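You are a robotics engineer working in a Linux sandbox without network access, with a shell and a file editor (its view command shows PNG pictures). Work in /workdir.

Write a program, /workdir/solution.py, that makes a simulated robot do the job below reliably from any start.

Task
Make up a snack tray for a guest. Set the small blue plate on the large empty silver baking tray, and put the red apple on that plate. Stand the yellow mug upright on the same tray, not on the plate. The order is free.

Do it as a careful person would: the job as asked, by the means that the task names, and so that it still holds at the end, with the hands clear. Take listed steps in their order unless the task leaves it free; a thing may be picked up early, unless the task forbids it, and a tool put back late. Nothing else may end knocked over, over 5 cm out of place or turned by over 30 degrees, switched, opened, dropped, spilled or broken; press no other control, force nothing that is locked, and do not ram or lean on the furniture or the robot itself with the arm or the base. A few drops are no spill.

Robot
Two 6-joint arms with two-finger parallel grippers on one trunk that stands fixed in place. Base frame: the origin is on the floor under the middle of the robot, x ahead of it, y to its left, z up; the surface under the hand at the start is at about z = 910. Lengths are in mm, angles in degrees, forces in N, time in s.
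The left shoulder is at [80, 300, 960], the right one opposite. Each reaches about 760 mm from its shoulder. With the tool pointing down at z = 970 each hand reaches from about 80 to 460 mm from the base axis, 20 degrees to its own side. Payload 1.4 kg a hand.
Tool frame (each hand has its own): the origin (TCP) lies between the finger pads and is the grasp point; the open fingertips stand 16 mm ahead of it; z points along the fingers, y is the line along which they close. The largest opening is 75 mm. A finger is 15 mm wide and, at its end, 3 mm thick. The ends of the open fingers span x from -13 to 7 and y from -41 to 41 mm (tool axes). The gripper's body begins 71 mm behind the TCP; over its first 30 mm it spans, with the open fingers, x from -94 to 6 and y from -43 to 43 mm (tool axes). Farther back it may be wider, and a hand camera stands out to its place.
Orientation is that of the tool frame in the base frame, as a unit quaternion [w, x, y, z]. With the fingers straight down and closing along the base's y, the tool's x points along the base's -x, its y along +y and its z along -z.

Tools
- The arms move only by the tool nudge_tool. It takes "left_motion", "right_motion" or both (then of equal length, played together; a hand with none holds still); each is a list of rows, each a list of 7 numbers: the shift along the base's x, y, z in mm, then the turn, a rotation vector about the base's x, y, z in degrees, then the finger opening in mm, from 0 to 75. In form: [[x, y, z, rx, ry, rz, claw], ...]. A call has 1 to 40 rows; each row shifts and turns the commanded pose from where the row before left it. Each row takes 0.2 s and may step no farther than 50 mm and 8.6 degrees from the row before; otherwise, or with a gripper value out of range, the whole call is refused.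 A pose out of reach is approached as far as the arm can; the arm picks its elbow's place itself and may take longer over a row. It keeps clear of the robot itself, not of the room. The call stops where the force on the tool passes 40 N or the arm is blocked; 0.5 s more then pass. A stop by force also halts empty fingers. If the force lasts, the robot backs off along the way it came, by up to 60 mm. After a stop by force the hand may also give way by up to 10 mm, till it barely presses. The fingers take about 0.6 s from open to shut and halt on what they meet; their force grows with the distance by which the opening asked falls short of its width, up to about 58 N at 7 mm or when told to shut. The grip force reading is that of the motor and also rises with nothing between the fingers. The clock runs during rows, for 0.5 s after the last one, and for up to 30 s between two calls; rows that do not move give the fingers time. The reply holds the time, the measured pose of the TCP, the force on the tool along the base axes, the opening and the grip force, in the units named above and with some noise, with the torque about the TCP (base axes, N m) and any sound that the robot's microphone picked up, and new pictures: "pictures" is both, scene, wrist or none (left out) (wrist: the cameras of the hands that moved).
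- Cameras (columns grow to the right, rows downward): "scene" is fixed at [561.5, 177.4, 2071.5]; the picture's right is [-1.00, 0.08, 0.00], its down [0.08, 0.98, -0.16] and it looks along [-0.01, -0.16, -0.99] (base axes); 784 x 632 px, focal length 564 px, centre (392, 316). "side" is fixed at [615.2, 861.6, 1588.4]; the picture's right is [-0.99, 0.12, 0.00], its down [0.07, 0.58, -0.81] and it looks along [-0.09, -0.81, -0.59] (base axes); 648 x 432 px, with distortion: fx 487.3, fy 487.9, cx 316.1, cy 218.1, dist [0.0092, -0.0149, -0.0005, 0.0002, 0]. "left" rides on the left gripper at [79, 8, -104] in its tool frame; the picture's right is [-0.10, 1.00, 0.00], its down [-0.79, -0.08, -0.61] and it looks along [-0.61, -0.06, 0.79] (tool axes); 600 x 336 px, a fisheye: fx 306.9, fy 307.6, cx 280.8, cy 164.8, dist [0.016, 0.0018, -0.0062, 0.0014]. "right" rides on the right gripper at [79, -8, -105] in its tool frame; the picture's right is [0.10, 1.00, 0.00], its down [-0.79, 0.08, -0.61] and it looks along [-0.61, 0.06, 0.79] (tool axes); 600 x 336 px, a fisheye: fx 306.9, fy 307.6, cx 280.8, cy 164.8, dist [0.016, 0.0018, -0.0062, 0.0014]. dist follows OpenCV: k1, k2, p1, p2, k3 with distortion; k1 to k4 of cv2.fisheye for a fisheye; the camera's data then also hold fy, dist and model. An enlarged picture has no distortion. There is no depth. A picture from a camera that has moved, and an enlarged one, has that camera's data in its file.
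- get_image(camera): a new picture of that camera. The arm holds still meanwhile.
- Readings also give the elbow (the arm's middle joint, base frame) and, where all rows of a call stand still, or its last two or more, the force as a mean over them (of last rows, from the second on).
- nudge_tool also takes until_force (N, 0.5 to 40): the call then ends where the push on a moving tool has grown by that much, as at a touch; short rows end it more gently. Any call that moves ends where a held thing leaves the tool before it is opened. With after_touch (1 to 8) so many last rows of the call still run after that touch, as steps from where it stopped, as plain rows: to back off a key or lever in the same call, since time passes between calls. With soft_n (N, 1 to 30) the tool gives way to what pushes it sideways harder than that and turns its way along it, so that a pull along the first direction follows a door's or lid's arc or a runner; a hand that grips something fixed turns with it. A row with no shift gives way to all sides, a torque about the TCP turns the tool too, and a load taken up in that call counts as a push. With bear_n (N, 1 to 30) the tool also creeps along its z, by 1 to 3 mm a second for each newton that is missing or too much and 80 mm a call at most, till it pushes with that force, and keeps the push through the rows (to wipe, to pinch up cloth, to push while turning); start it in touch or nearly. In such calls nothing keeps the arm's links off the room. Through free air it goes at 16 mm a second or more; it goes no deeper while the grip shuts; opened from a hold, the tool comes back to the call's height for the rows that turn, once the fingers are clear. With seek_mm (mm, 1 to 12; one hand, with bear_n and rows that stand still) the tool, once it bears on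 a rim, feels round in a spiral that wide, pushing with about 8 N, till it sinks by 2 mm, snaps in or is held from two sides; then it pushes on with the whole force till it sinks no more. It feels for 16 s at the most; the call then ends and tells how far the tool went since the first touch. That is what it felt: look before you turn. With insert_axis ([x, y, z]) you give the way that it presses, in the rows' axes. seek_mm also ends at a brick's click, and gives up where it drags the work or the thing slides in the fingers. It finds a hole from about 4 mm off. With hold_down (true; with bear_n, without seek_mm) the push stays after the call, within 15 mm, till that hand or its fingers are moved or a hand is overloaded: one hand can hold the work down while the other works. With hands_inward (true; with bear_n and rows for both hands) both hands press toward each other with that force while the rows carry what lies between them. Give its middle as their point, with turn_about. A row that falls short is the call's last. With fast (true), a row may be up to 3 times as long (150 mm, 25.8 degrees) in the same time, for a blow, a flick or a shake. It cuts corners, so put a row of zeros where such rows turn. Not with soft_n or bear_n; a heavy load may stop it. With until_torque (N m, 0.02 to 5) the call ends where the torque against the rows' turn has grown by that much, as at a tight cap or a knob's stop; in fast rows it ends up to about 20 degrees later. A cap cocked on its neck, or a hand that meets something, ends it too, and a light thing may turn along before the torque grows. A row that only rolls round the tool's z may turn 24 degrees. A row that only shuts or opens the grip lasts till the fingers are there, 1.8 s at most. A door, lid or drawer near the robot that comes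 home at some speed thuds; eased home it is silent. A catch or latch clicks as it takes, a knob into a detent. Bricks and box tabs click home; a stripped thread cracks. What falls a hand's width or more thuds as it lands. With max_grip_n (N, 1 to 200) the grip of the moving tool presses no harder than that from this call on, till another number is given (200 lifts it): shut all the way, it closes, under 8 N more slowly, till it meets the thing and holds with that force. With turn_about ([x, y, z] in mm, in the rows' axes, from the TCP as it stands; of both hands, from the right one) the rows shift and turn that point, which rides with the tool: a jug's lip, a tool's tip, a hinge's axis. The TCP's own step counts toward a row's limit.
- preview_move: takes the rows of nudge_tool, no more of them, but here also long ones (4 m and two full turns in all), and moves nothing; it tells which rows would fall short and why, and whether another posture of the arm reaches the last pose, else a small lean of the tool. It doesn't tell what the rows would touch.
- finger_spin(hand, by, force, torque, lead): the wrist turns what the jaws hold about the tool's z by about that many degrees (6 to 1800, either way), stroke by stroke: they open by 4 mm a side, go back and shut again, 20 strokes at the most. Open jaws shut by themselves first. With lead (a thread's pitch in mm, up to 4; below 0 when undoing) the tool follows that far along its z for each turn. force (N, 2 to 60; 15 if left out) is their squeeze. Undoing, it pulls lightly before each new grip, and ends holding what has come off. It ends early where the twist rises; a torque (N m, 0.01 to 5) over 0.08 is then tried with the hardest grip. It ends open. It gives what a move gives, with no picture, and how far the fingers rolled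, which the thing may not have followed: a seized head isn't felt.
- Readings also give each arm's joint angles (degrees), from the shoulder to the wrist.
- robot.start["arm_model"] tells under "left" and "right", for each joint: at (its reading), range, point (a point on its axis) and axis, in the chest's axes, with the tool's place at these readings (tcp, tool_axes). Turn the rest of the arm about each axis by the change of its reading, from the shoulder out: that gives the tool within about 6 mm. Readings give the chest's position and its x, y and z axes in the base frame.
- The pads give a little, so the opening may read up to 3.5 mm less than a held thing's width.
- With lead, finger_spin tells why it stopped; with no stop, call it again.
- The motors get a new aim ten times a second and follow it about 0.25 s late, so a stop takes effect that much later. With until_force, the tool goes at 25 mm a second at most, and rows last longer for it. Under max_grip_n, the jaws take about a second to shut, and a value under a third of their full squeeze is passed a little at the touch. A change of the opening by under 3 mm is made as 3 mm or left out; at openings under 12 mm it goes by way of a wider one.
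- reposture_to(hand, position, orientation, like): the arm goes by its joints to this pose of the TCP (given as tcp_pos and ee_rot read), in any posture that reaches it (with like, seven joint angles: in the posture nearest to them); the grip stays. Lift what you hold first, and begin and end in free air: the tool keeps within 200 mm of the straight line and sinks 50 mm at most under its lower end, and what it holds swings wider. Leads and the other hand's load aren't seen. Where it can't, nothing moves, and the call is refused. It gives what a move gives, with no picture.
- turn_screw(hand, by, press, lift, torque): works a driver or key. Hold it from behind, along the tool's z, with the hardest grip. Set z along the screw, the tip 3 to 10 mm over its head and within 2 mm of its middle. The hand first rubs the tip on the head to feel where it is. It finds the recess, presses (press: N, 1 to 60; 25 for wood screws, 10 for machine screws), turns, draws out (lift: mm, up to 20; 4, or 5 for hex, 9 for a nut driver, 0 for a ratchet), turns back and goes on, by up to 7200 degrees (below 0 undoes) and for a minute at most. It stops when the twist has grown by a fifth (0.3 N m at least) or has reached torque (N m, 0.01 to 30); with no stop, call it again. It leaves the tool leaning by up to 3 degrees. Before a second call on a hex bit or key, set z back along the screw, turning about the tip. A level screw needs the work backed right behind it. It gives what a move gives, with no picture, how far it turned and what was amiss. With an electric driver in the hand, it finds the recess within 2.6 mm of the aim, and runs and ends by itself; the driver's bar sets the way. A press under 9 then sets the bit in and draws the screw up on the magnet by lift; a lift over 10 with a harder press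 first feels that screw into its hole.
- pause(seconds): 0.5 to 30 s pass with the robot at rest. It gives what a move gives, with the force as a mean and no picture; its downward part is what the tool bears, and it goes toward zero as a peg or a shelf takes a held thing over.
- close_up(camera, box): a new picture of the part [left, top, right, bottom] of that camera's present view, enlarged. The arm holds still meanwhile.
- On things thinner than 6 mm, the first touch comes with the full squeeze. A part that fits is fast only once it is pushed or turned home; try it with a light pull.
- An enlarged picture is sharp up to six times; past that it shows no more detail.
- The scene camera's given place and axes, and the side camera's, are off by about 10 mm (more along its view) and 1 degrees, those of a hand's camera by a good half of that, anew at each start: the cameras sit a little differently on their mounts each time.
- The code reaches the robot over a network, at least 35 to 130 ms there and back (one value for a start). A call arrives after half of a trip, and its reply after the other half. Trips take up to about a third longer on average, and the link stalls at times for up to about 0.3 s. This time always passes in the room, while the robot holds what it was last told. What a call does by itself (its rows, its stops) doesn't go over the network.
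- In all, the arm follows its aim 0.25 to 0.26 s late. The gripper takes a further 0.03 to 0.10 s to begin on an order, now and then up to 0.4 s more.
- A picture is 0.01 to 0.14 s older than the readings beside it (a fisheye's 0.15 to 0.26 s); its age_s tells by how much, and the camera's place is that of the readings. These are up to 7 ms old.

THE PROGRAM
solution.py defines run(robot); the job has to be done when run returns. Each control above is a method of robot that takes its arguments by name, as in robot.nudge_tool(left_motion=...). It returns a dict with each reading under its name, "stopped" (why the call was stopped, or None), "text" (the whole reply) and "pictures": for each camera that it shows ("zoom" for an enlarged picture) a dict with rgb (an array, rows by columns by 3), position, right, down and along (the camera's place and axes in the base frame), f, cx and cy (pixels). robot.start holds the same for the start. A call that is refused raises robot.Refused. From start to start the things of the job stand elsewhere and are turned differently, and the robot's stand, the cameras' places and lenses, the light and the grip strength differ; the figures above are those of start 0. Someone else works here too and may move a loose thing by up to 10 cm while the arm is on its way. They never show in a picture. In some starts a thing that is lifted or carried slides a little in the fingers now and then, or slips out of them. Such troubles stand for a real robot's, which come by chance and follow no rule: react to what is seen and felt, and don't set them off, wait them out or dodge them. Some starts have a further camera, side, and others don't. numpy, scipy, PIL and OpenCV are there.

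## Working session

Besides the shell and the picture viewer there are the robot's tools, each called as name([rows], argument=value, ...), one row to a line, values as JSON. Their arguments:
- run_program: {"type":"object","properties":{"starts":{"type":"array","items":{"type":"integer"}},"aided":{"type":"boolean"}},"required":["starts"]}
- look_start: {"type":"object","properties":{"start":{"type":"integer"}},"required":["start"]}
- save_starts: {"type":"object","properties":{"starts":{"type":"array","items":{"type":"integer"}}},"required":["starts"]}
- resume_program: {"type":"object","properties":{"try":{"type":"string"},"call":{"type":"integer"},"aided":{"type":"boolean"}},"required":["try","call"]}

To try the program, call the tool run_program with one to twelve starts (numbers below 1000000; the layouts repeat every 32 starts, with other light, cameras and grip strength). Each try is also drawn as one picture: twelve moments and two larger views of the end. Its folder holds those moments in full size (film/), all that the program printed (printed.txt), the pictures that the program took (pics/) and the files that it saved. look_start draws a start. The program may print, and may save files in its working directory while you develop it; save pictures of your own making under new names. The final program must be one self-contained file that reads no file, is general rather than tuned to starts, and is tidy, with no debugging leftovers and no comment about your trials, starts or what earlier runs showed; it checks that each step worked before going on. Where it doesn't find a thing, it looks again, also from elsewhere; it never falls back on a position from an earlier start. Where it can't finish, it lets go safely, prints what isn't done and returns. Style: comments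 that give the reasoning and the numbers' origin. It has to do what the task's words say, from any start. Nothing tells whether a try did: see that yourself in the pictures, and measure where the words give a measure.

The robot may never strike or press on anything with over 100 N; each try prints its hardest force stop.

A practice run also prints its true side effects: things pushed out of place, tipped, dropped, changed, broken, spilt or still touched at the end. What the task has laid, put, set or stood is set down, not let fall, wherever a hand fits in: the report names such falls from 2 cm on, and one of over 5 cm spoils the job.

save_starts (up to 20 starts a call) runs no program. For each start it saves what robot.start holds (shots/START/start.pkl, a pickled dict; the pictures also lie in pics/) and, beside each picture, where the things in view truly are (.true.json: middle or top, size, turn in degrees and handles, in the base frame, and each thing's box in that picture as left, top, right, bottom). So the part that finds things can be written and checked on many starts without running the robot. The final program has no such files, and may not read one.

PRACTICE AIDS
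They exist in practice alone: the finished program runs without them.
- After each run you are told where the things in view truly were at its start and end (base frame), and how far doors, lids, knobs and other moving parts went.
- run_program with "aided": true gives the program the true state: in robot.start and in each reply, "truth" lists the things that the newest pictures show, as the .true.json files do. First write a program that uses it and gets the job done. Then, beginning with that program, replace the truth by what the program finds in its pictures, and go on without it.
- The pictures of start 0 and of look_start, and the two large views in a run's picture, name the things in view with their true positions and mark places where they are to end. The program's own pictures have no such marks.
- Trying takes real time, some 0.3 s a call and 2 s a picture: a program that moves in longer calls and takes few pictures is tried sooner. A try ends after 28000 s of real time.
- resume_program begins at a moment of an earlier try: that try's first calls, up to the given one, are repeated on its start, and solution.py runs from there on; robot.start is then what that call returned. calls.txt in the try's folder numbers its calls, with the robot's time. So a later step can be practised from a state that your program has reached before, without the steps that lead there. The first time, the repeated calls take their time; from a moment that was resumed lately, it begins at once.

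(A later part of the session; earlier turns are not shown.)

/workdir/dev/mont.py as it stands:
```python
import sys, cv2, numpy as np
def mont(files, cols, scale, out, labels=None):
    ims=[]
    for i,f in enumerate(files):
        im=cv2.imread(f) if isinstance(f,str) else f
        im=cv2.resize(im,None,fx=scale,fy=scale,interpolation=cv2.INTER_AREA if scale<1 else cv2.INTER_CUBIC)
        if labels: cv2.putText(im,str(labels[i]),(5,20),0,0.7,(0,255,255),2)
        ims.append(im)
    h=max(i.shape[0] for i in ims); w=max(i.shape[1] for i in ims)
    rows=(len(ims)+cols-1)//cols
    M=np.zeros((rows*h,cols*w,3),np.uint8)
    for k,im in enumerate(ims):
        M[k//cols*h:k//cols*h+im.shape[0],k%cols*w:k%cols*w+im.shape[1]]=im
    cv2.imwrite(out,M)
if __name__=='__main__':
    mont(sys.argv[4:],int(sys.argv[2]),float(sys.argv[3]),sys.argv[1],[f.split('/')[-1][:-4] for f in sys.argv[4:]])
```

View /workdir/view/m0.png

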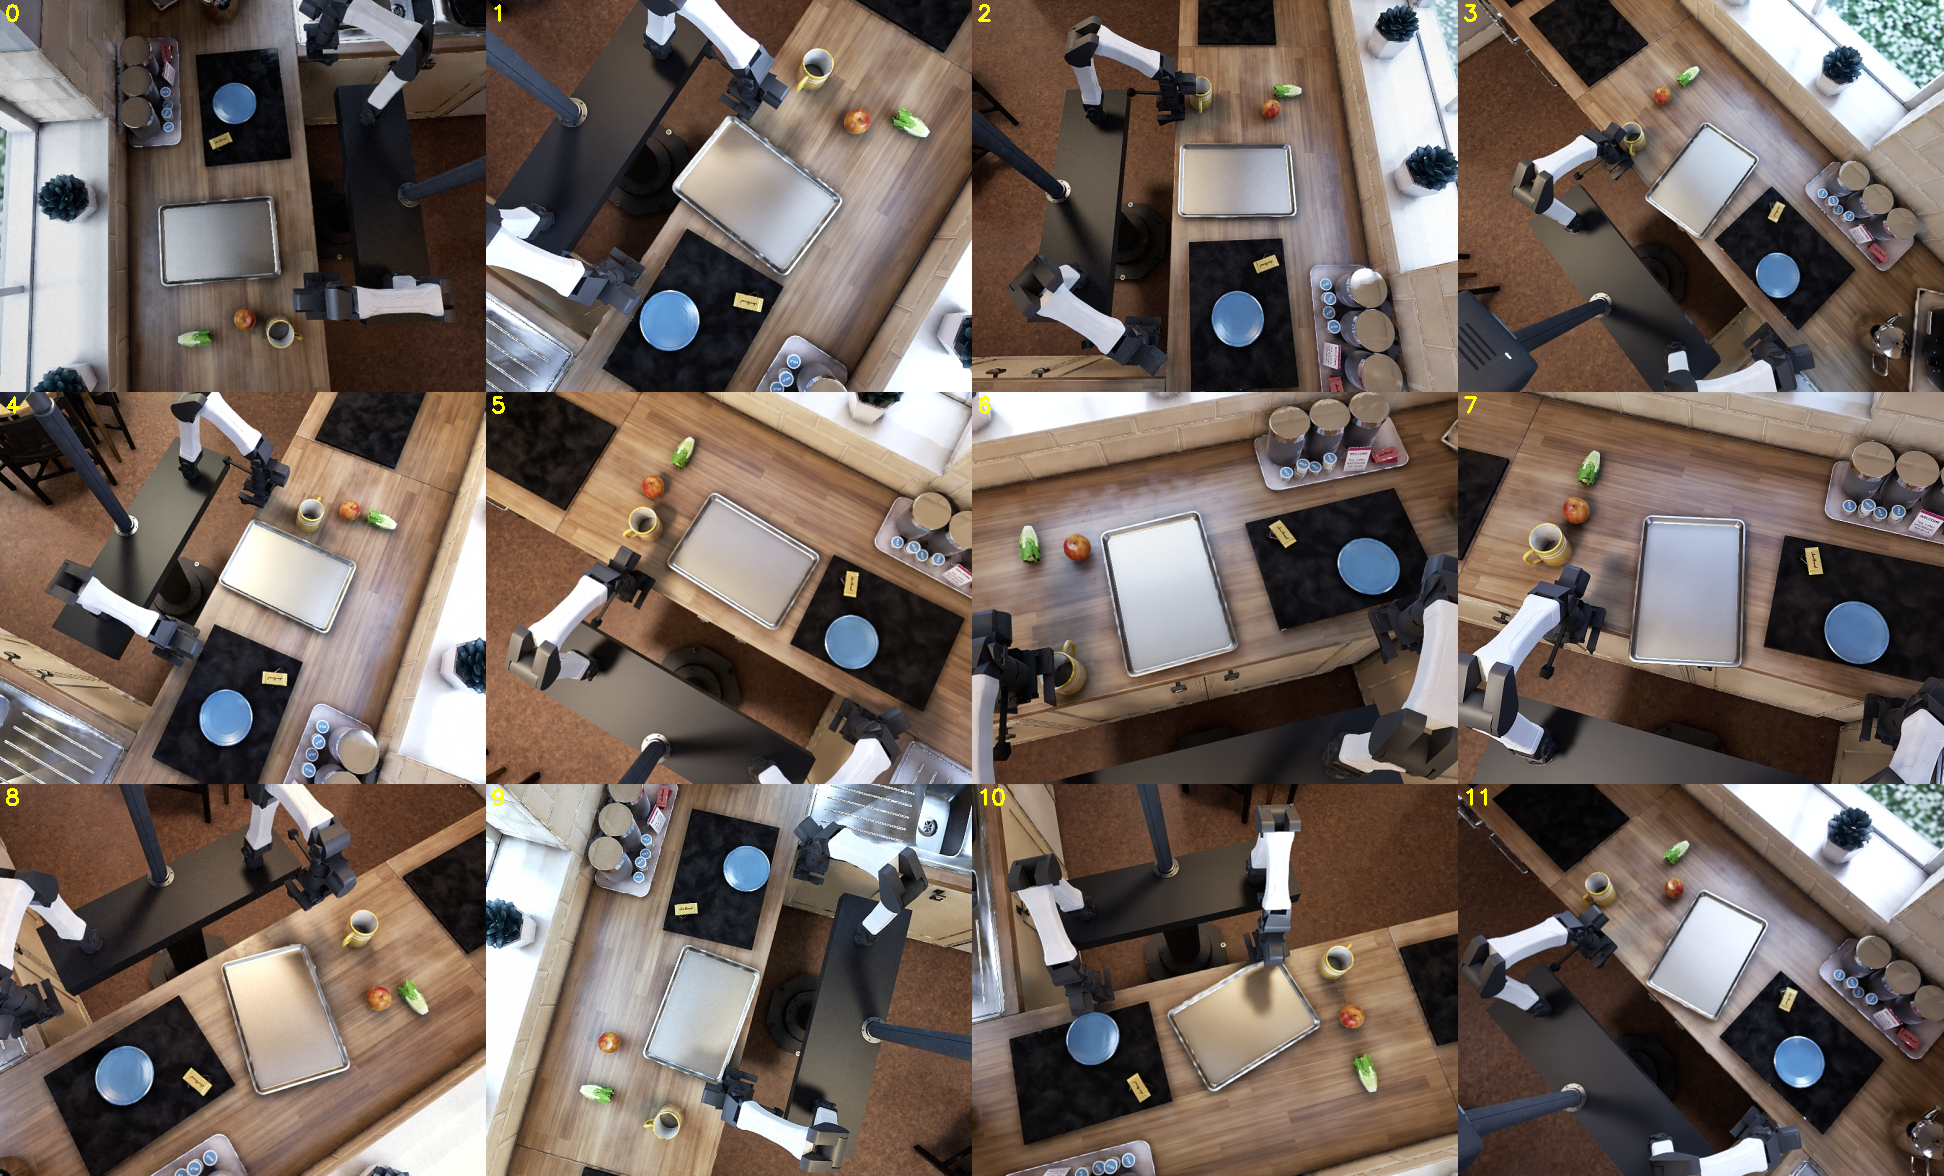

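View /workdir/view/m1.png

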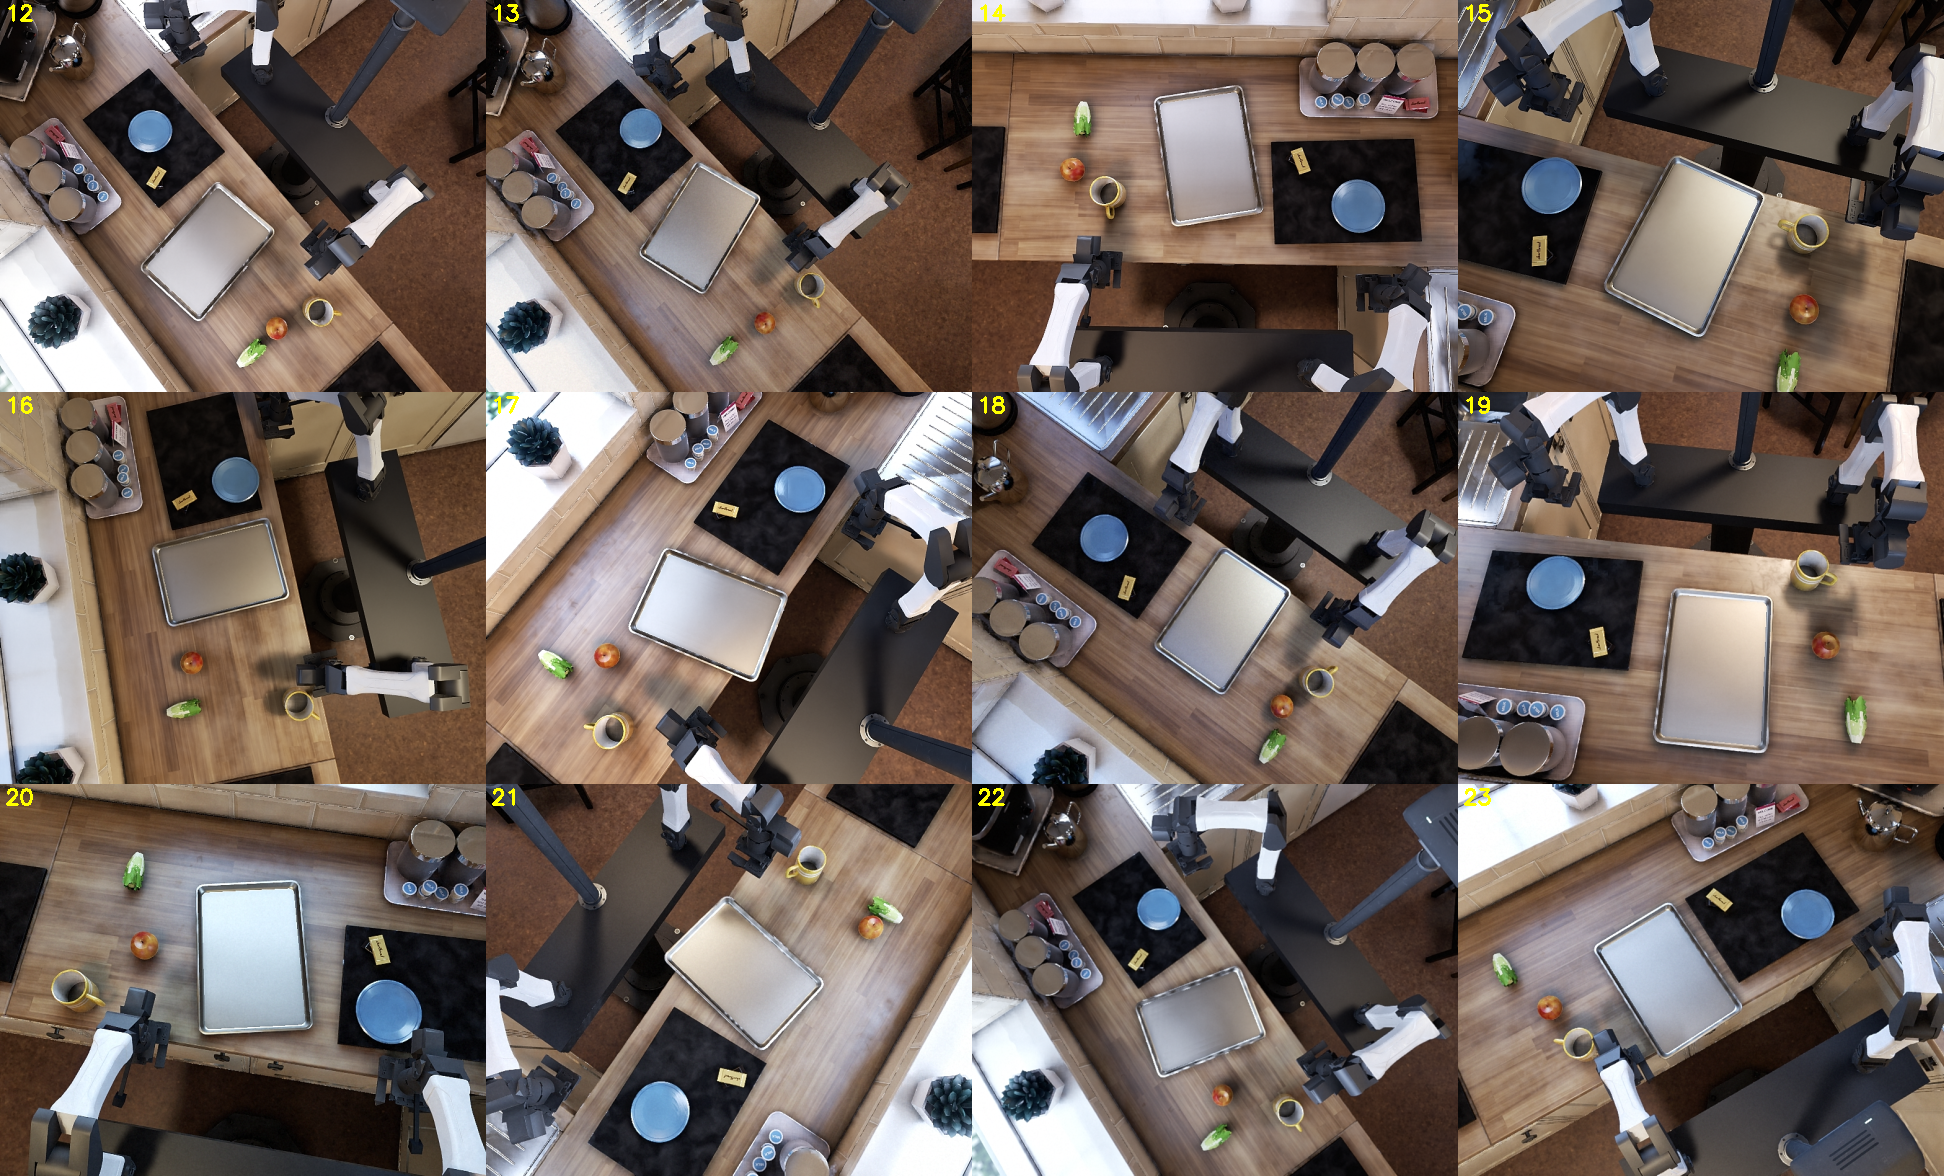

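View /workdir/view/m2.png

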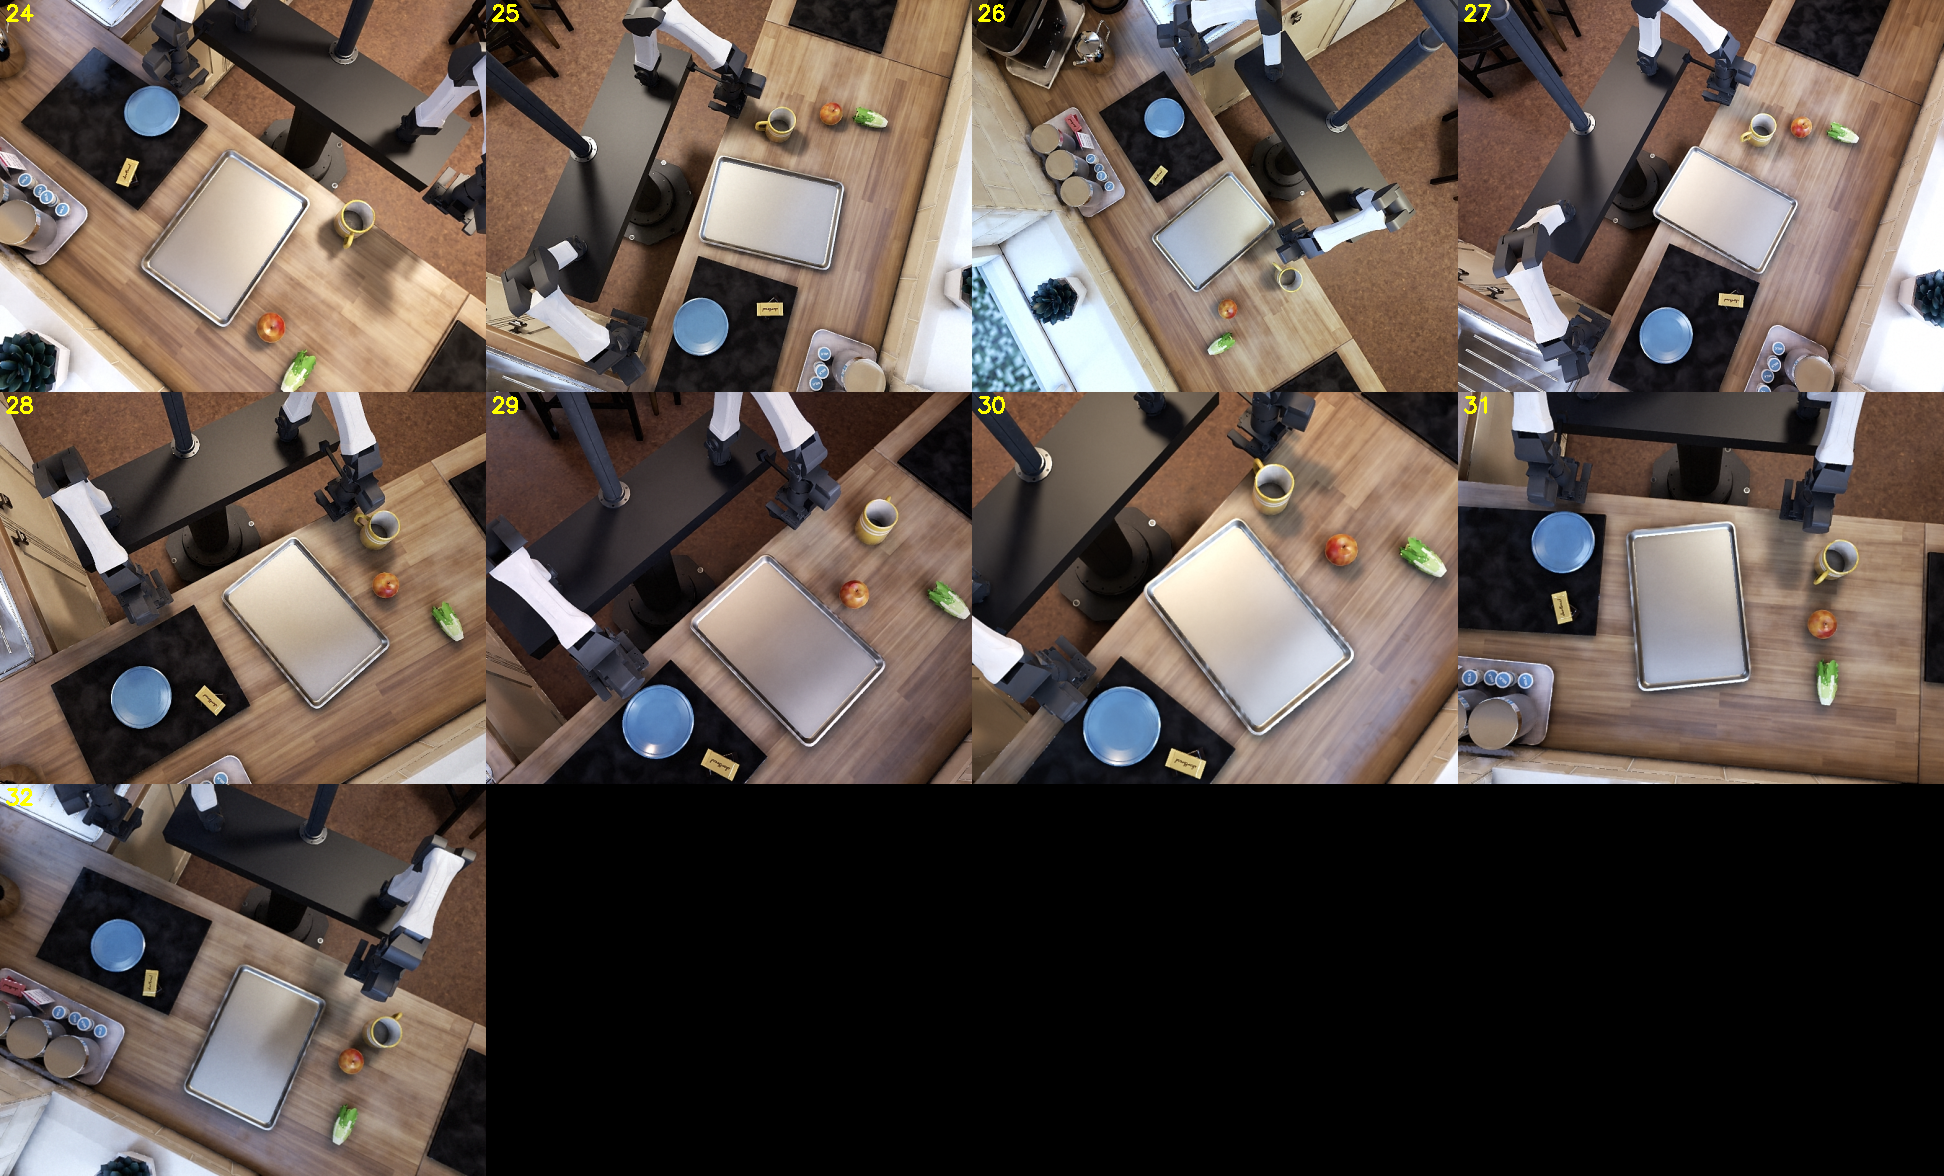

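```bash
cd /workdir
cat > dev/x_base.py <<'E'
import numpy as np, cv2, pickle
from scipy.spatial.transform import Rotation as Rot
np.set_printoptions(precision=1, suppress=True, linewidth=160)
def quat_R(q): return Rot.from_quat([q[1],q[2],q[3],q[0]]).as_matrix()
def tool_R(az, tilt, roll):
    R0=np.array([[-1.,0,0],[0,1,0],[0,0,-1]])
    return Rot.from_euler('z',az,degrees=True).as_matrix()@Rot.from_euler('y',-tilt,degrees=True).as_matrix()@R0@Rot.from_euler('z',roll,degrees=True).as_matrix()
LOG=[]
class XArm:
    def __init__(s,robot,side):
        s.r=robot; s.side=side; s.last=robot.start
        s.cp=s.p.copy(); s.cR=s.R.copy(); s.claw=s.last[side+'_gripper_width']
    @property
    def p(s): return np.array(s.last[s.side+'_tcp_pos'])
    @property
    def R(s): return quat_R(s.last[s.side+'_ee_rot'])
    def go(s,p=None,R=None,claw=None,step=30,hold=0,pictures='none',tag='',**kw):
        p=s.cp if p is None else np.array(p,float); R=s.cR if R is None else R
        if claw is not None: s.claw=claw
        d=p-s.cp; rv=Rot.from_matrix(R@s.cR.T).as_rotvec(degrees=True)
        n=max(1,int(np.ceil(max(np.linalg.norm(d)/step,np.linalg.norm(rv)/7))))
        rows=[[*(d/n),*(rv/n),s.claw]]*n+[[0,0,0,0,0,0,s.claw]]*hold
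        rows=[[float(x) for x in r] for r in rows]
        if pictures!='none': kw['pictures']=pictures
        s.last=s.r.nudge_tool(**{s.side+'_motion':rows},**kw)
        s.cp=p.copy(); s.cR=R.copy()
        e=Rot.from_matrix(s.R@R.T).as_rotvec(degrees=True)
        print(tag,s.side,'t',s.last['time_s'],'cmd',p,'err',s.p-p,e,'F',s.last[s.side+'_contact_force'],'w',s.last[s.side+'_gripper_width'],s.last[s.side+'_finger_force'],'q',s.last[s.side+'_joint angles'],s.last['stopped'])
        LOG.append(dict(s.last,tag=tag,side=s.side,cp=s.cp,cR=s.cR))
        return s.last
def truth(d,name):
    t=d['truth']
    if isinstance(t,dict): t=t['things']
    for x in t:
        if x['name']==name: return x
def save(): pickle.dump(LOG,open('log.pkl','wb'))
E
cat dev/x_base.py - > solution.py <<'E'
def run(robot):
    print(type(robot.start['truth']), str(robot.start['truth'])[:300])
    a=XArm(robot,'right')
    c=np.array(truth(robot.start,'small plate')['centre'])
    a.go(a.p+[0,0,60])
    print(a.last['text'])
    a.go()
    a.go()
    a.go(c+[-120,0,140],tool_R(0,20,0),pictures='both')
    a.go(c+[-120,0,90],tool_R(0,45,90),pictures='both')
    a.go(c+[-130,0,50],tool_R(0,60,90),pictures='both')
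    a.go(c+[-130,0,20],tool_R(0,75,90),pictures='both')
    print(a.last['text'])
    z=robot.close_up(camera='right',box=[100,0,500,336]); print(z['text']); print({k:v for k,v in z['pictures']['zoom'].items() if k!='rgb'},z['pictures']['zoom']['rgb'].shape)
    z=robot.close_up(camera='side',box=[230,100,400,210])
    z=robot.close_up(camera='side',box=[300,0,520,170])
    z=robot.close_up(camera='side',box=[380,120,580,320])
    print(robot.preview_move(right_motion=[[400,0,0,0,0,0,75]]))
    save()
E
```

```text
(no output)
```

run_program(starts=[0], aided=true)

```text
start 0: the program ran to its end; ended at 12 s after 12 calls; force stops 0; side effects: saver a is still touched; picture: runs/003_start0/film.png
truly, at the start (base frame, mm): small plate middle [557.0, -352.0, 934.0], turned -14.0 degrees; baking tray middle [639.0, 119.0, 919.0], turned -179.0 degrees; eating apple middle [569.0, 369.0, 940.0], turned -100.0 degrees; mug middle [449.0, 415.0, 956.0], turned 161.0 degrees; granite worktop saver middle [530.0, -350.0, 917.0], turned -178.0 degrees; teapot lid middle [578.0, -745.0, 1037.0], turned -180.0 degrees; lettuce heart middle [728.0, 420.0, 933.0], turned -180.0 degrees; teapot middle [572.0, -748.0, 969.0], turned -152.0 degrees
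truly, at the end (base frame, mm): small plate middle [557.0, -352.0, 934.0], turned -14.0 degrees; baking tray middle [639.0, 119.0, 919.0], turned -179.0 degrees; eating apple middle [569.0, 369.0, 940.0], turned -100.0 degrees; mug middle [449.0, 415.0, 956.0], turned 161.0 degrees; granite worktop saver middle [530.0, -350.0, 917.0], turned -178.0 degrees; wrapped biscuit middle [613.0, -218.0, 937.0], turned -160.0 degrees; wrapped biscuit middle [615.0, -215.0, 928.0], turned -120.0 degrees; milk portion pot middle [790.0, -322.0, 949.0], turned -124.0 degrees; milk portion pot middle [790.0, -360.0, 926.0], turned -147.0 degrees; milk portion pot middle [792.0, -398.0, 949.0], turned -174.0 degrees; milk portion pot middle [790.0, -320.0, 926.0], turned -131.0 degrees; milk portion pot middle [792.0, -400.0, 926.0], turned -126.0 degrees; milk portion pot middle [790.0, -280.0, 926.0], turned -159.0 degrees; welcome card middle [790.0, -475.0, 950.0], turned -100.0 degrees; teapot middle [572.0, -748.0, 969.0], turned -152.0 degrees; teapot lid middle [578.0, -745.0, 1037.0], turned -180.0 degrees
nd 0.0 degrees; no clear posture reaches the last pose from here)', 'truth': [{'name': 'small plate', 'centre': [557.0, -352.0, 934.0], 'size': [150.0, 150.0, 19.0], 'yaw': -14.0, 'tilt': 0, 'foot_top_z': [924.0, 943.0]}, {'name': 'baking tray', 'centre': [639.0, 119.0, 919.0], 'size': [390.0, 270.0, 18.0], 'yaw': -179.0, 'tilt': 0, 'foot_top_z': [910.0, 928.0]}, {'name': 'eating apple', 'centre': [569.0, 369.0, 940.0], 'size': [67.0, 64.0, 60.0], 'yaw': -100.0, 'tilt': 0, 'foot_top_z': [910.0, 970.0]}, {'name': 'mug', 'centre': [449.0, 415.0, 956.0], 'size': [116.0, 80.0, 92.0], 'yaw': 161.0, 'tilt': 0, 'foot_top_z': [910.0, 1002.0], 'handles': [[401.0, 432.0, 962.0]]},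 {'name': 'granite worktop saver', 'centre': [530.0, -350.0, 917.0], 'size': [300.0, 420.0, 14.0], 'yaw': -178.0, 'tilt': 0, 'foot_top_z': [910.0, 924.0]}, {'name': 'wrapped biscuit', 'centre': [613.0, -218.0, 937.0], 'size': [56.0, 34.0, 9.0], 'yaw': -160.0, 'tilt': 0, 'foot_top_z': [933.0, 942.0]}, {'name': 'wrapped biscuit', 'centre': [615.0, -215.0, 928.0], 'size': [56.0, 34.0, 9.0], 'yaw': -120.0, 'tilt': 0, 'foot_top_z': [924.0, 933.0]}, {'name': 'milk portion pot', 'centre': [790.0, -322.0, 949.0], 'size': [36.0, 36.0, 23.0], 'yaw': -124.0, 'tilt': 0, 'foot_top_z': [937.0, 961.0]}, {'name': 'milk portion pot', 'centre': [790.0, -360.0, 926.0], 'size': [36.0, 36.0, 23.0], 'yaw': -147.0, 'tilt': 0, 'foot_top_z': [914.0, 937.0]}, {'name': 'milk portion pot', 'centre': [792.0, -398.0, 949.0], 'size': [36.0, 36.0, 23.0], 'yaw': -174.0, 'tilt': 0, 'foot_top_z': [937.0, 961.0]}, {'name': 'milk portion pot', 'centre': [790.0, -320.0, 926.0], 'size': [36.0, 36.0, 23.0], 'yaw': -131.0, 'tilt': 0, 'foot_top_z': [914.0, 937.0]}, {'name': 'milk portion pot', 'centre': [792.0, -400.0, 926.0], 'size': [36.0, 36.0, 23.0], 'yaw': -126.0, 'tilt': 0, 'foot_top_z': [914.0, 937.0]}, {'name': 'milk portion pot', 'centre': [790.0, -280.0, 926.0], 'size': [36.0, 36.0, 23.0], 'yaw': -159.0, 'tilt': 0, 'foot_top_z': [914.0, 937.0]}, {'name': 'welcome card', 'centre': [790.0, -475.0, 950.0], 'size': [60.0, 45.0, 72.0], 'yaw': -100.0, 'tilt': 0, 'foot_top_z': [914.0, 986.0]}, {'name': 'teapot', 'centre': [572.0, -748.0, 969.0], 'size': [207.0, 122.0, 118.0], 'yaw': -152.0, 'tilt': 0, 'foot_top_z': [910.0, 1028.0], 'handles': [[487.0, -793.0, 990.0]]}, {'name': 'teapot lid', 'centre': [578.0, -745.0, 1037.0], 'size': [92.0, 92.0, 41.0], 'yaw': -180.0, 'tilt': 0, 'foot_top_z': [1017.0, 1058.0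]}], 'pictures': {}}
```

```bash
cd /workdir; ls runs/003_start0 runs/003_start0/*; cut -c1-420 runs/003_start0/printed.txt | grep -v '^left_' ; cat runs/003_start0/calls.txt | cut -c1-200
```

```text
runs/003_start0/calls.txt
runs/003_start0/film.png
runs/003_start0/log.pkl
runs/003_start0/printed.txt
runs/003_start0/solution.py

runs/003_start0:
calls.txt
film
film.png
log.pkl
pics
printed.txt
solution.py

runs/003_start0/film:
00_0s.png
01_0s.png
02_5s.png
03_5s.png
04_8s.png
05_8s.png
06_9s.png
07_9s.png
08_11s.png
09_11s.png
10_12s.png
11_12s.png

runs/003_start0/pics:
000_left.json
000_left.png
000_right.json
000_right.png
000_scene.json
000_scene.png
000_side.json
000_side.png
004_right.json
004_right.png
004_scene.json
004_scene.png
005_right.json
005_right.png
005_scene.json
005_scene.png
006_right.json
006_right.png
006_scene.json
006_scene.png
007_right.json
007_right.png
007_scene.json
007_scene.png
008_zoom.json
008_zoom.png
009_zoom.json
009_zoom.png
010_zoom.json
010_zoom.png
011_zoom.json
011_zoom.png
<class 'list'> [{'name': 'small plate', 'centre': [557.0, -352.0, 934.0], 'size': [150.0, 150.0, 19.0], 'yaw': -14.0, 'tilt': 0, 'foot_top_z': [924.0, 943.0]}, {'name': 'baking tray', 'centre': [639.0, 119.0, 919.0], 'size': [390.0, 270.0, 18.0], 'yaw': -179.0, 'tilt': 0, 'foot_top_z': [910.0, 928.0]}, {'name': 'e
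 right t 0.8 cmd [ 237.5 -461.1 1093.3] err [  0.   0. -60.] [0. 0. 0.] F [0.6, 0.0, 0.1] w 75.0 0.2 q [-36.2, 1.5, 0.0, 90.9, 87.7, 89.8, -35.9] None
time_s: 0.8
right_tcp_pos: [237.5, -461.1, 1033.3]
right_ee_rot: [0.001, 0.003, 1.0, 0.002]
right_contact_force: [0.6, 0.0, 0.1]
right_torque: [0.03, 0.02, 0.01]
right_gripper_width: 75.0
right_finger_force: 0.2
right_joint angles: [-36.2, 1.5, 0.0, 90.9, 87.7, 89.8, -35.9]
right_elbow: [82.1, -316.0, 1223.9]
right hand out of reach, approached as far as the arm can: row 1 (row 1: joint 4 at its end (1 is at the shoulder); short by 29.0 mm and 0.0 degrees)
right joints allow a turn about the tool's z of: [140.0, -60.0]
chest position: [0.1, -0.0, 959.9]
chest axes: [[1.0, 0.0, 0.0], [0.0, 1.0, 0.0], [0.0, 0.0, 1.0]]
 right t 1.6 cmd [ 237.5 -461.1 1093.3] err [  0.   0. -60.] [0. 0. 0.] F [-0.9, -1.0, -0.5] w 75.0 0.1 q [-36.2, 1.5, 0.0, 90.9, 87.7, 89.8, -35.9] None
 right t 2.4 cmd [ 237.5 -461.1 1093.3] err [  0.   0. -60.] [0. 0. 0.] F [-0.7, -0.1, 0.1] w 75.0 0.1 q [-36.2, 1.5, 0.0, 90.9, 87.7, 89.8, -35.9] None
 right t 4.6 cmd [ 437. -352. 1074.] err [ -4.7  -0.6 -59. ] [-0.1  0.4  0.3] F [-7.2, 0.6, -4.2] w 75.0 0.0 q [-8.4, 15.1, 0.0, 79.3, 66.3, 87.1, -8.2] None
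 right t 8.0 cmd [ 437. -352. 1024.] err [  0.6   1.7 -60.5] [0.1 0.4 0.4] F [3.5, -1.4, 1.6] w 75.0 0.1 q [-20.1, -6.3, 0.0, 130.1, 13.6, 75.7, 75.1] None
 right t 9.2 cmd [ 427. -352.  984.] err [ 11.4  -2.  -27.2] [-1.2 -6.   0.8] F [-1.1, -3.1, 6.7] w 74.7 0.0 q [-23.4, -6.6, 0.0, 151.0, -28.5, 68.6, 78.6] None
 right t 11.0 cmd [ 427. -352.  954.] err [ 4.3 -3.7 18.7] [  0.4 -14.7   1.8] F [-1.2, -0.3, 4.6] w 74.7 0.0 q [-26.9, 14.5, 0.0, 162.9, -87.0, 61.3, 90.0] stopped in row 3 (right hand): the arm was blocked (hand on something outside); the commanded pose is now the measured one
time_s: 11.0
right_tcp_pos: [431.3, -355.7, 972.7]
right_ee_rot: [0.49, 0.494, 0.509, 0.507]
right_contact_force: [-1.2, -0.3, 4.6]
right_torque: [0.21, 0.54, 0.05]
right_gripper_width: 74.7
right_finger_force: 0.0
right_joint angles: [-26.9, 14.5, 0.0, 162.9, -87.0, 61.3, 90.0]
right_elbow: [137.0, -338.8, 1216.0]
right joints allow a turn about the tool's z of: [0.0, -170.0]
chest position: [0.1, 0.1, 959.9]
chest axes: [[1.0, 0.0001, 0.0001], [-0.0001, 1.0, -0.0001], [-0.0001, 0.0001, 1.0]]
stops so far: 1
stopped in row 3 (right hand): the arm was blocked (hand on something outside); the commanded pose is now the measured one
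1.13 times; it has an f, cx and cy of its own
{'position': array([ 323.5, -279.8,  966.7]), 'right': array([0. , 0.1, 1. ]), 'down': array([-0.6, -0.8,  0.1]), 'along': array([ 0.8, -0.6,  0.1]), 'f': 345.5, 'cx': 259.8, 'cy': 293.4, 'age_s': 0.239} (600, 600, 3)
{'stopped': None, 'text': 'right hand would fall short: row 1 (row 1: the arm is stretched; short by 5.0 mm and 0.0 degrees; no clear posture reaches the last pose from here)', 'right hand would fall short': 'row 1 (row 1: the arm is stretched; short by 5.0 mm and 0.0 degrees; no clear posture reaches the last pose from here)', 'truth': [{'name': 'small plate', 'centre': [557.0, -352.0, 934.0], 'size': [150.0, 150.0,
1 0.8 s nudge_tool
2 1.6 s nudge_tool
3 2.4 s nudge_tool
4 4.6 s nudge_tool
5 8.0 s nudge_tool
6 9.2 s nudge_tool
7 11.0 s nudge_tool
8 11.2 s close_up
9 11.2 s close_up
10 11.3 s close_up
11 11.4 s close_up
12 11.5 s preview_move
```

View /workdir/runs/003_start0/film.png

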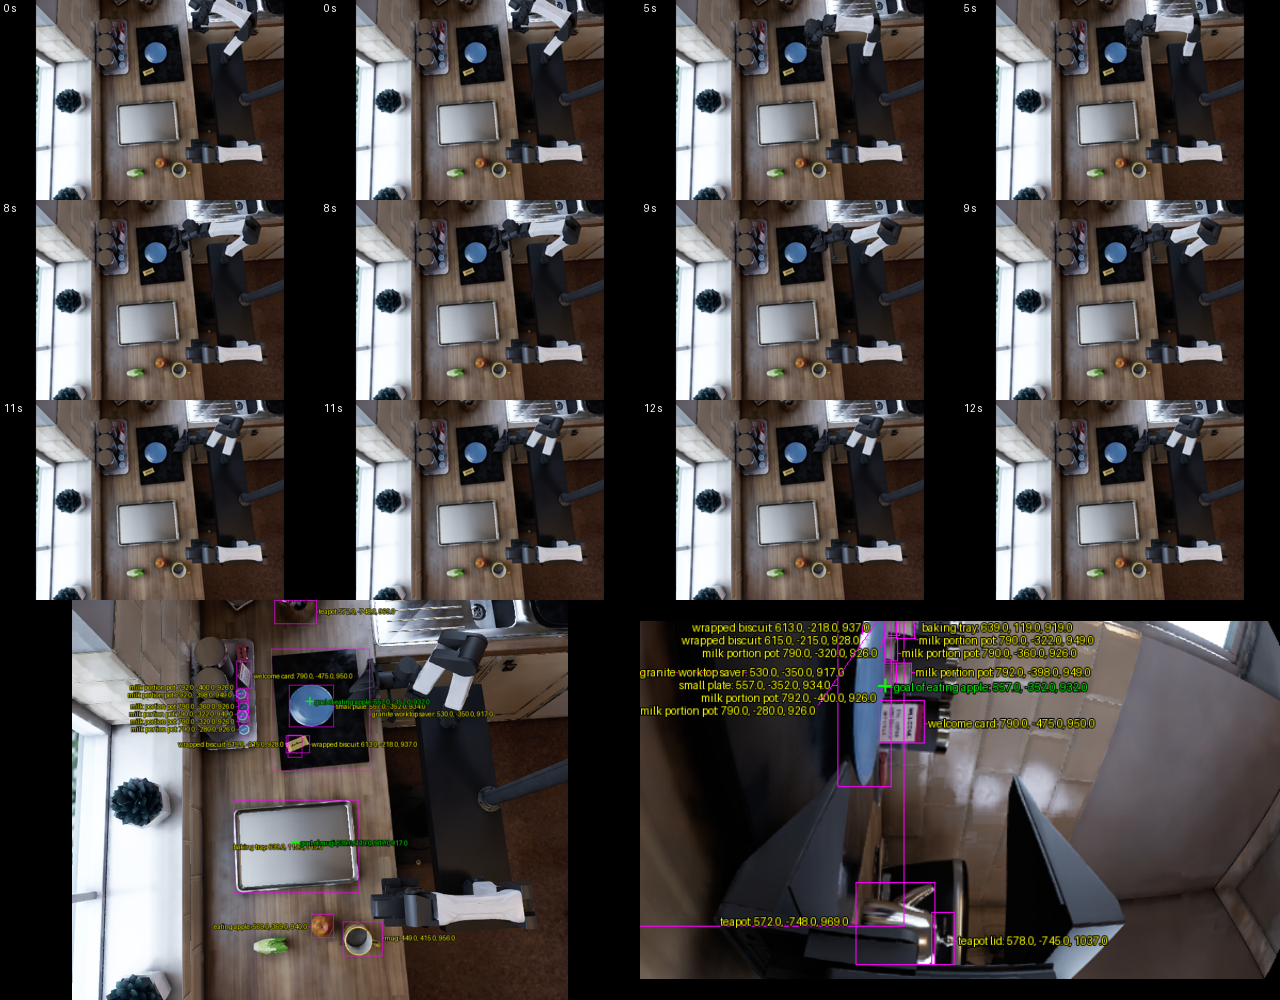

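```bash
cd /workdir; P=runs/003_start0/pics; python3 dev/mont.py view/a.png 3 1 $P/008_zoom.png $P/009_zoom.png $P/010_zoom.png $P/011_zoom.png $P/005_right.png $P/006_right.png
```

```text
(no output)
```

View /workdir/view/a.png

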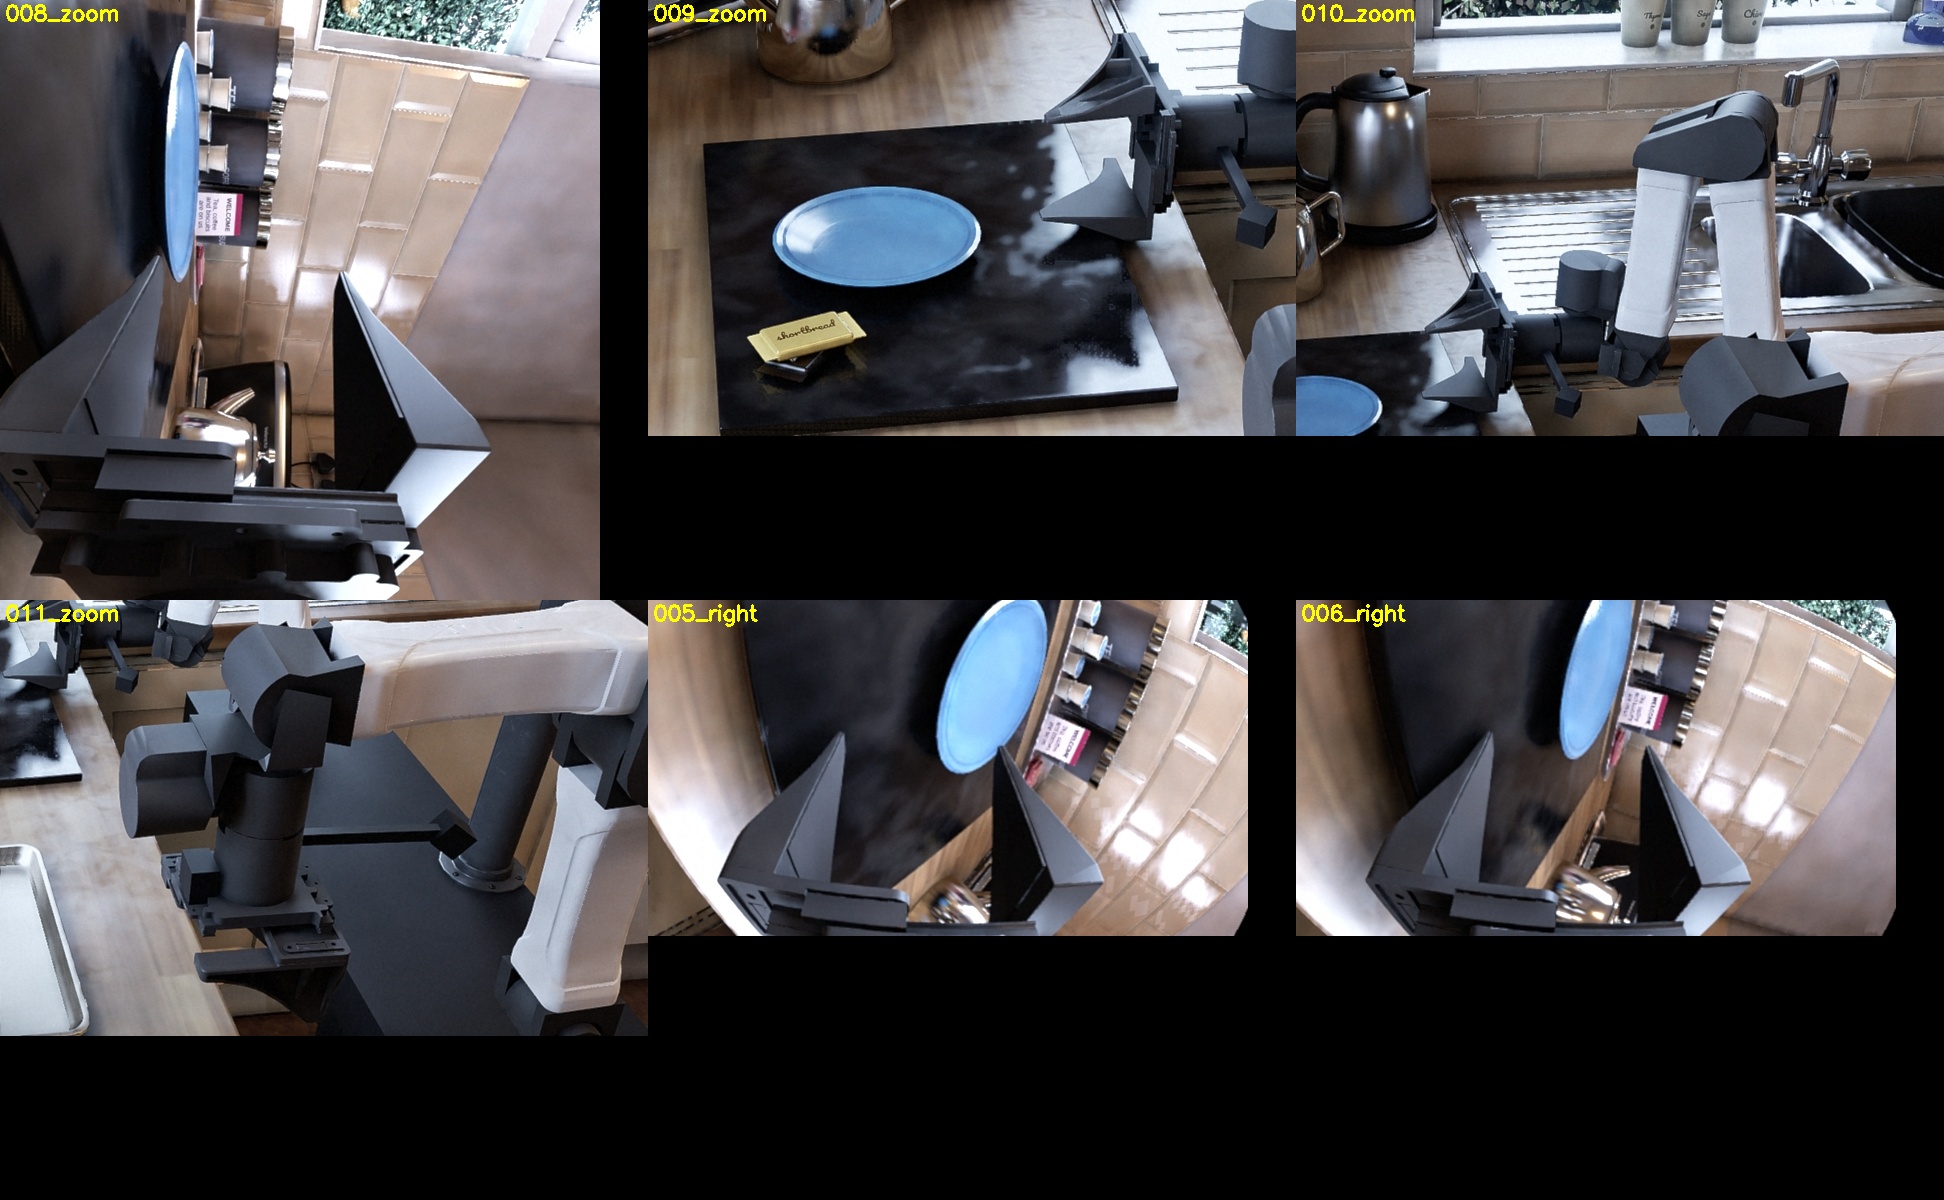

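```bash
cd /workdir
python3 - <<'E'
import pickle, numpy as np, sys, cv2
sys.path.insert(0,'dev')
from x_base import *
from mont import mont
np.set_printoptions(precision=3)
ims=[];lab=[]
for s in [0,1,2,3,4,5,6,7]:
    d=pickle.load(open(f'shots/{s}/start.pkl','rb'))
    for h in ['left','right']:
        p=d['pictures'][h]; R=quat_R(d[h+'_ee_rot']); t=np.array(d[h+'_tcp_pos'])
        print(s,h,(R.T@(p['position']-t)).round(1),R.T@p['along'],R.T@p['right'],p['f'],p['cx'],p['cy'],p['rgb'].shape[:2],p.get('model'))
        ims.append(p['rgb'][...,::-1].copy()); lab.append(f'{s}{h}')
mont(ims,4,0.75,'view/a.png',lab)
E
```

```text
0 left [  79.6    9.2 -103.9] [-0.609 -0.057  0.791] [-0.097  0.995 -0.003] 306.9 280.8 164.8 (336, 600) fisheye
0 right [  79.5   -7.9 -106. ] [-0.609  0.06   0.791] [ 0.097  0.995 -0.001] 306.9 280.8 164.8 (336, 600) fisheye
1 left [  79.2    9.4 -104.2] [-0.61  -0.061  0.79 ] [-0.097  0.995  0.001] 306.9 280.8 164.8 (336, 600) fisheye
1 right [  79.5   -7.4 -106.1] [-0.609  0.059  0.791] [0.097 0.995 0.001] 306.9 280.8 164.8 (336, 600) fisheye
2 left [  79.2    6.4 -103.7] [-0.607 -0.062  0.792] [-0.098  0.995  0.002] 306.9 280.8 164.8 (336, 600) fisheye
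2 right [  78.9   -7.7 -106. ] [-0.61  0.06  0.79] [ 0.098  0.995 -0.001] 306.9 280.8 164.8 (336, 600) fisheye
3 left [  78.2    8.5 -104.2] [-0.608 -0.059  0.792] [-0.097  0.995 -0.   ] 306.9 280.8 164.8 (336, 600) fisheye
3 right [  79.3   -7.5 -105.7] [-0.609  0.059  0.791] [0.099 0.995 0.001] 306.9 280.8 164.8 (336, 600) fisheye
4 left [  80.1    6.7 -104.3] [-0.609 -0.059  0.791] [-0.097  0.995 -0.   ] 306.9 280.8 164.8 (336, 600) fisheye
4 right [  78.8   -8.5 -106.1] [-0.608  0.061  0.791] [ 0.1    0.995 -0.   ] 306.9 280.8 164.8 (336, 600) fisheye
5 left [  80.8    6.9 -104.2] [-0.61 -0.06  0.79] [-0.099  0.995 -0.001] 306.9 280.8 164.8 (336, 600) fisheye
5 right [  79.    -8.4 -105.8] [-0.611  0.06   0.789] [ 0.097  0.995 -0.001] 306.9 280.8 164.8 (336, 600) fisheye
6 left [  78.6    7.  -104.3] [-0.611 -0.061  0.79 ] [-0.096  0.995  0.002] 306.9 280.8 164.8 (336, 600) fisheye
6 right [  79.1   -7.7 -105.9] [-0.61  0.06  0.79] [0.099 0.995 0.   ] 306.9 280.8 164.8 (336, 600) fisheye
7 left [  79.9    7.3 -104.2] [-0.609 -0.06   0.791] [-0.097  0.995  0.   ] 306.9 280.8 164.8 (336, 600) fisheye
7 right [  79.4   -8.1 -106. ] [-0.609  0.059  0.791] [0.098 0.995 0.001] 306.9 280.8 164.8 (336, 600) fisheye
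```

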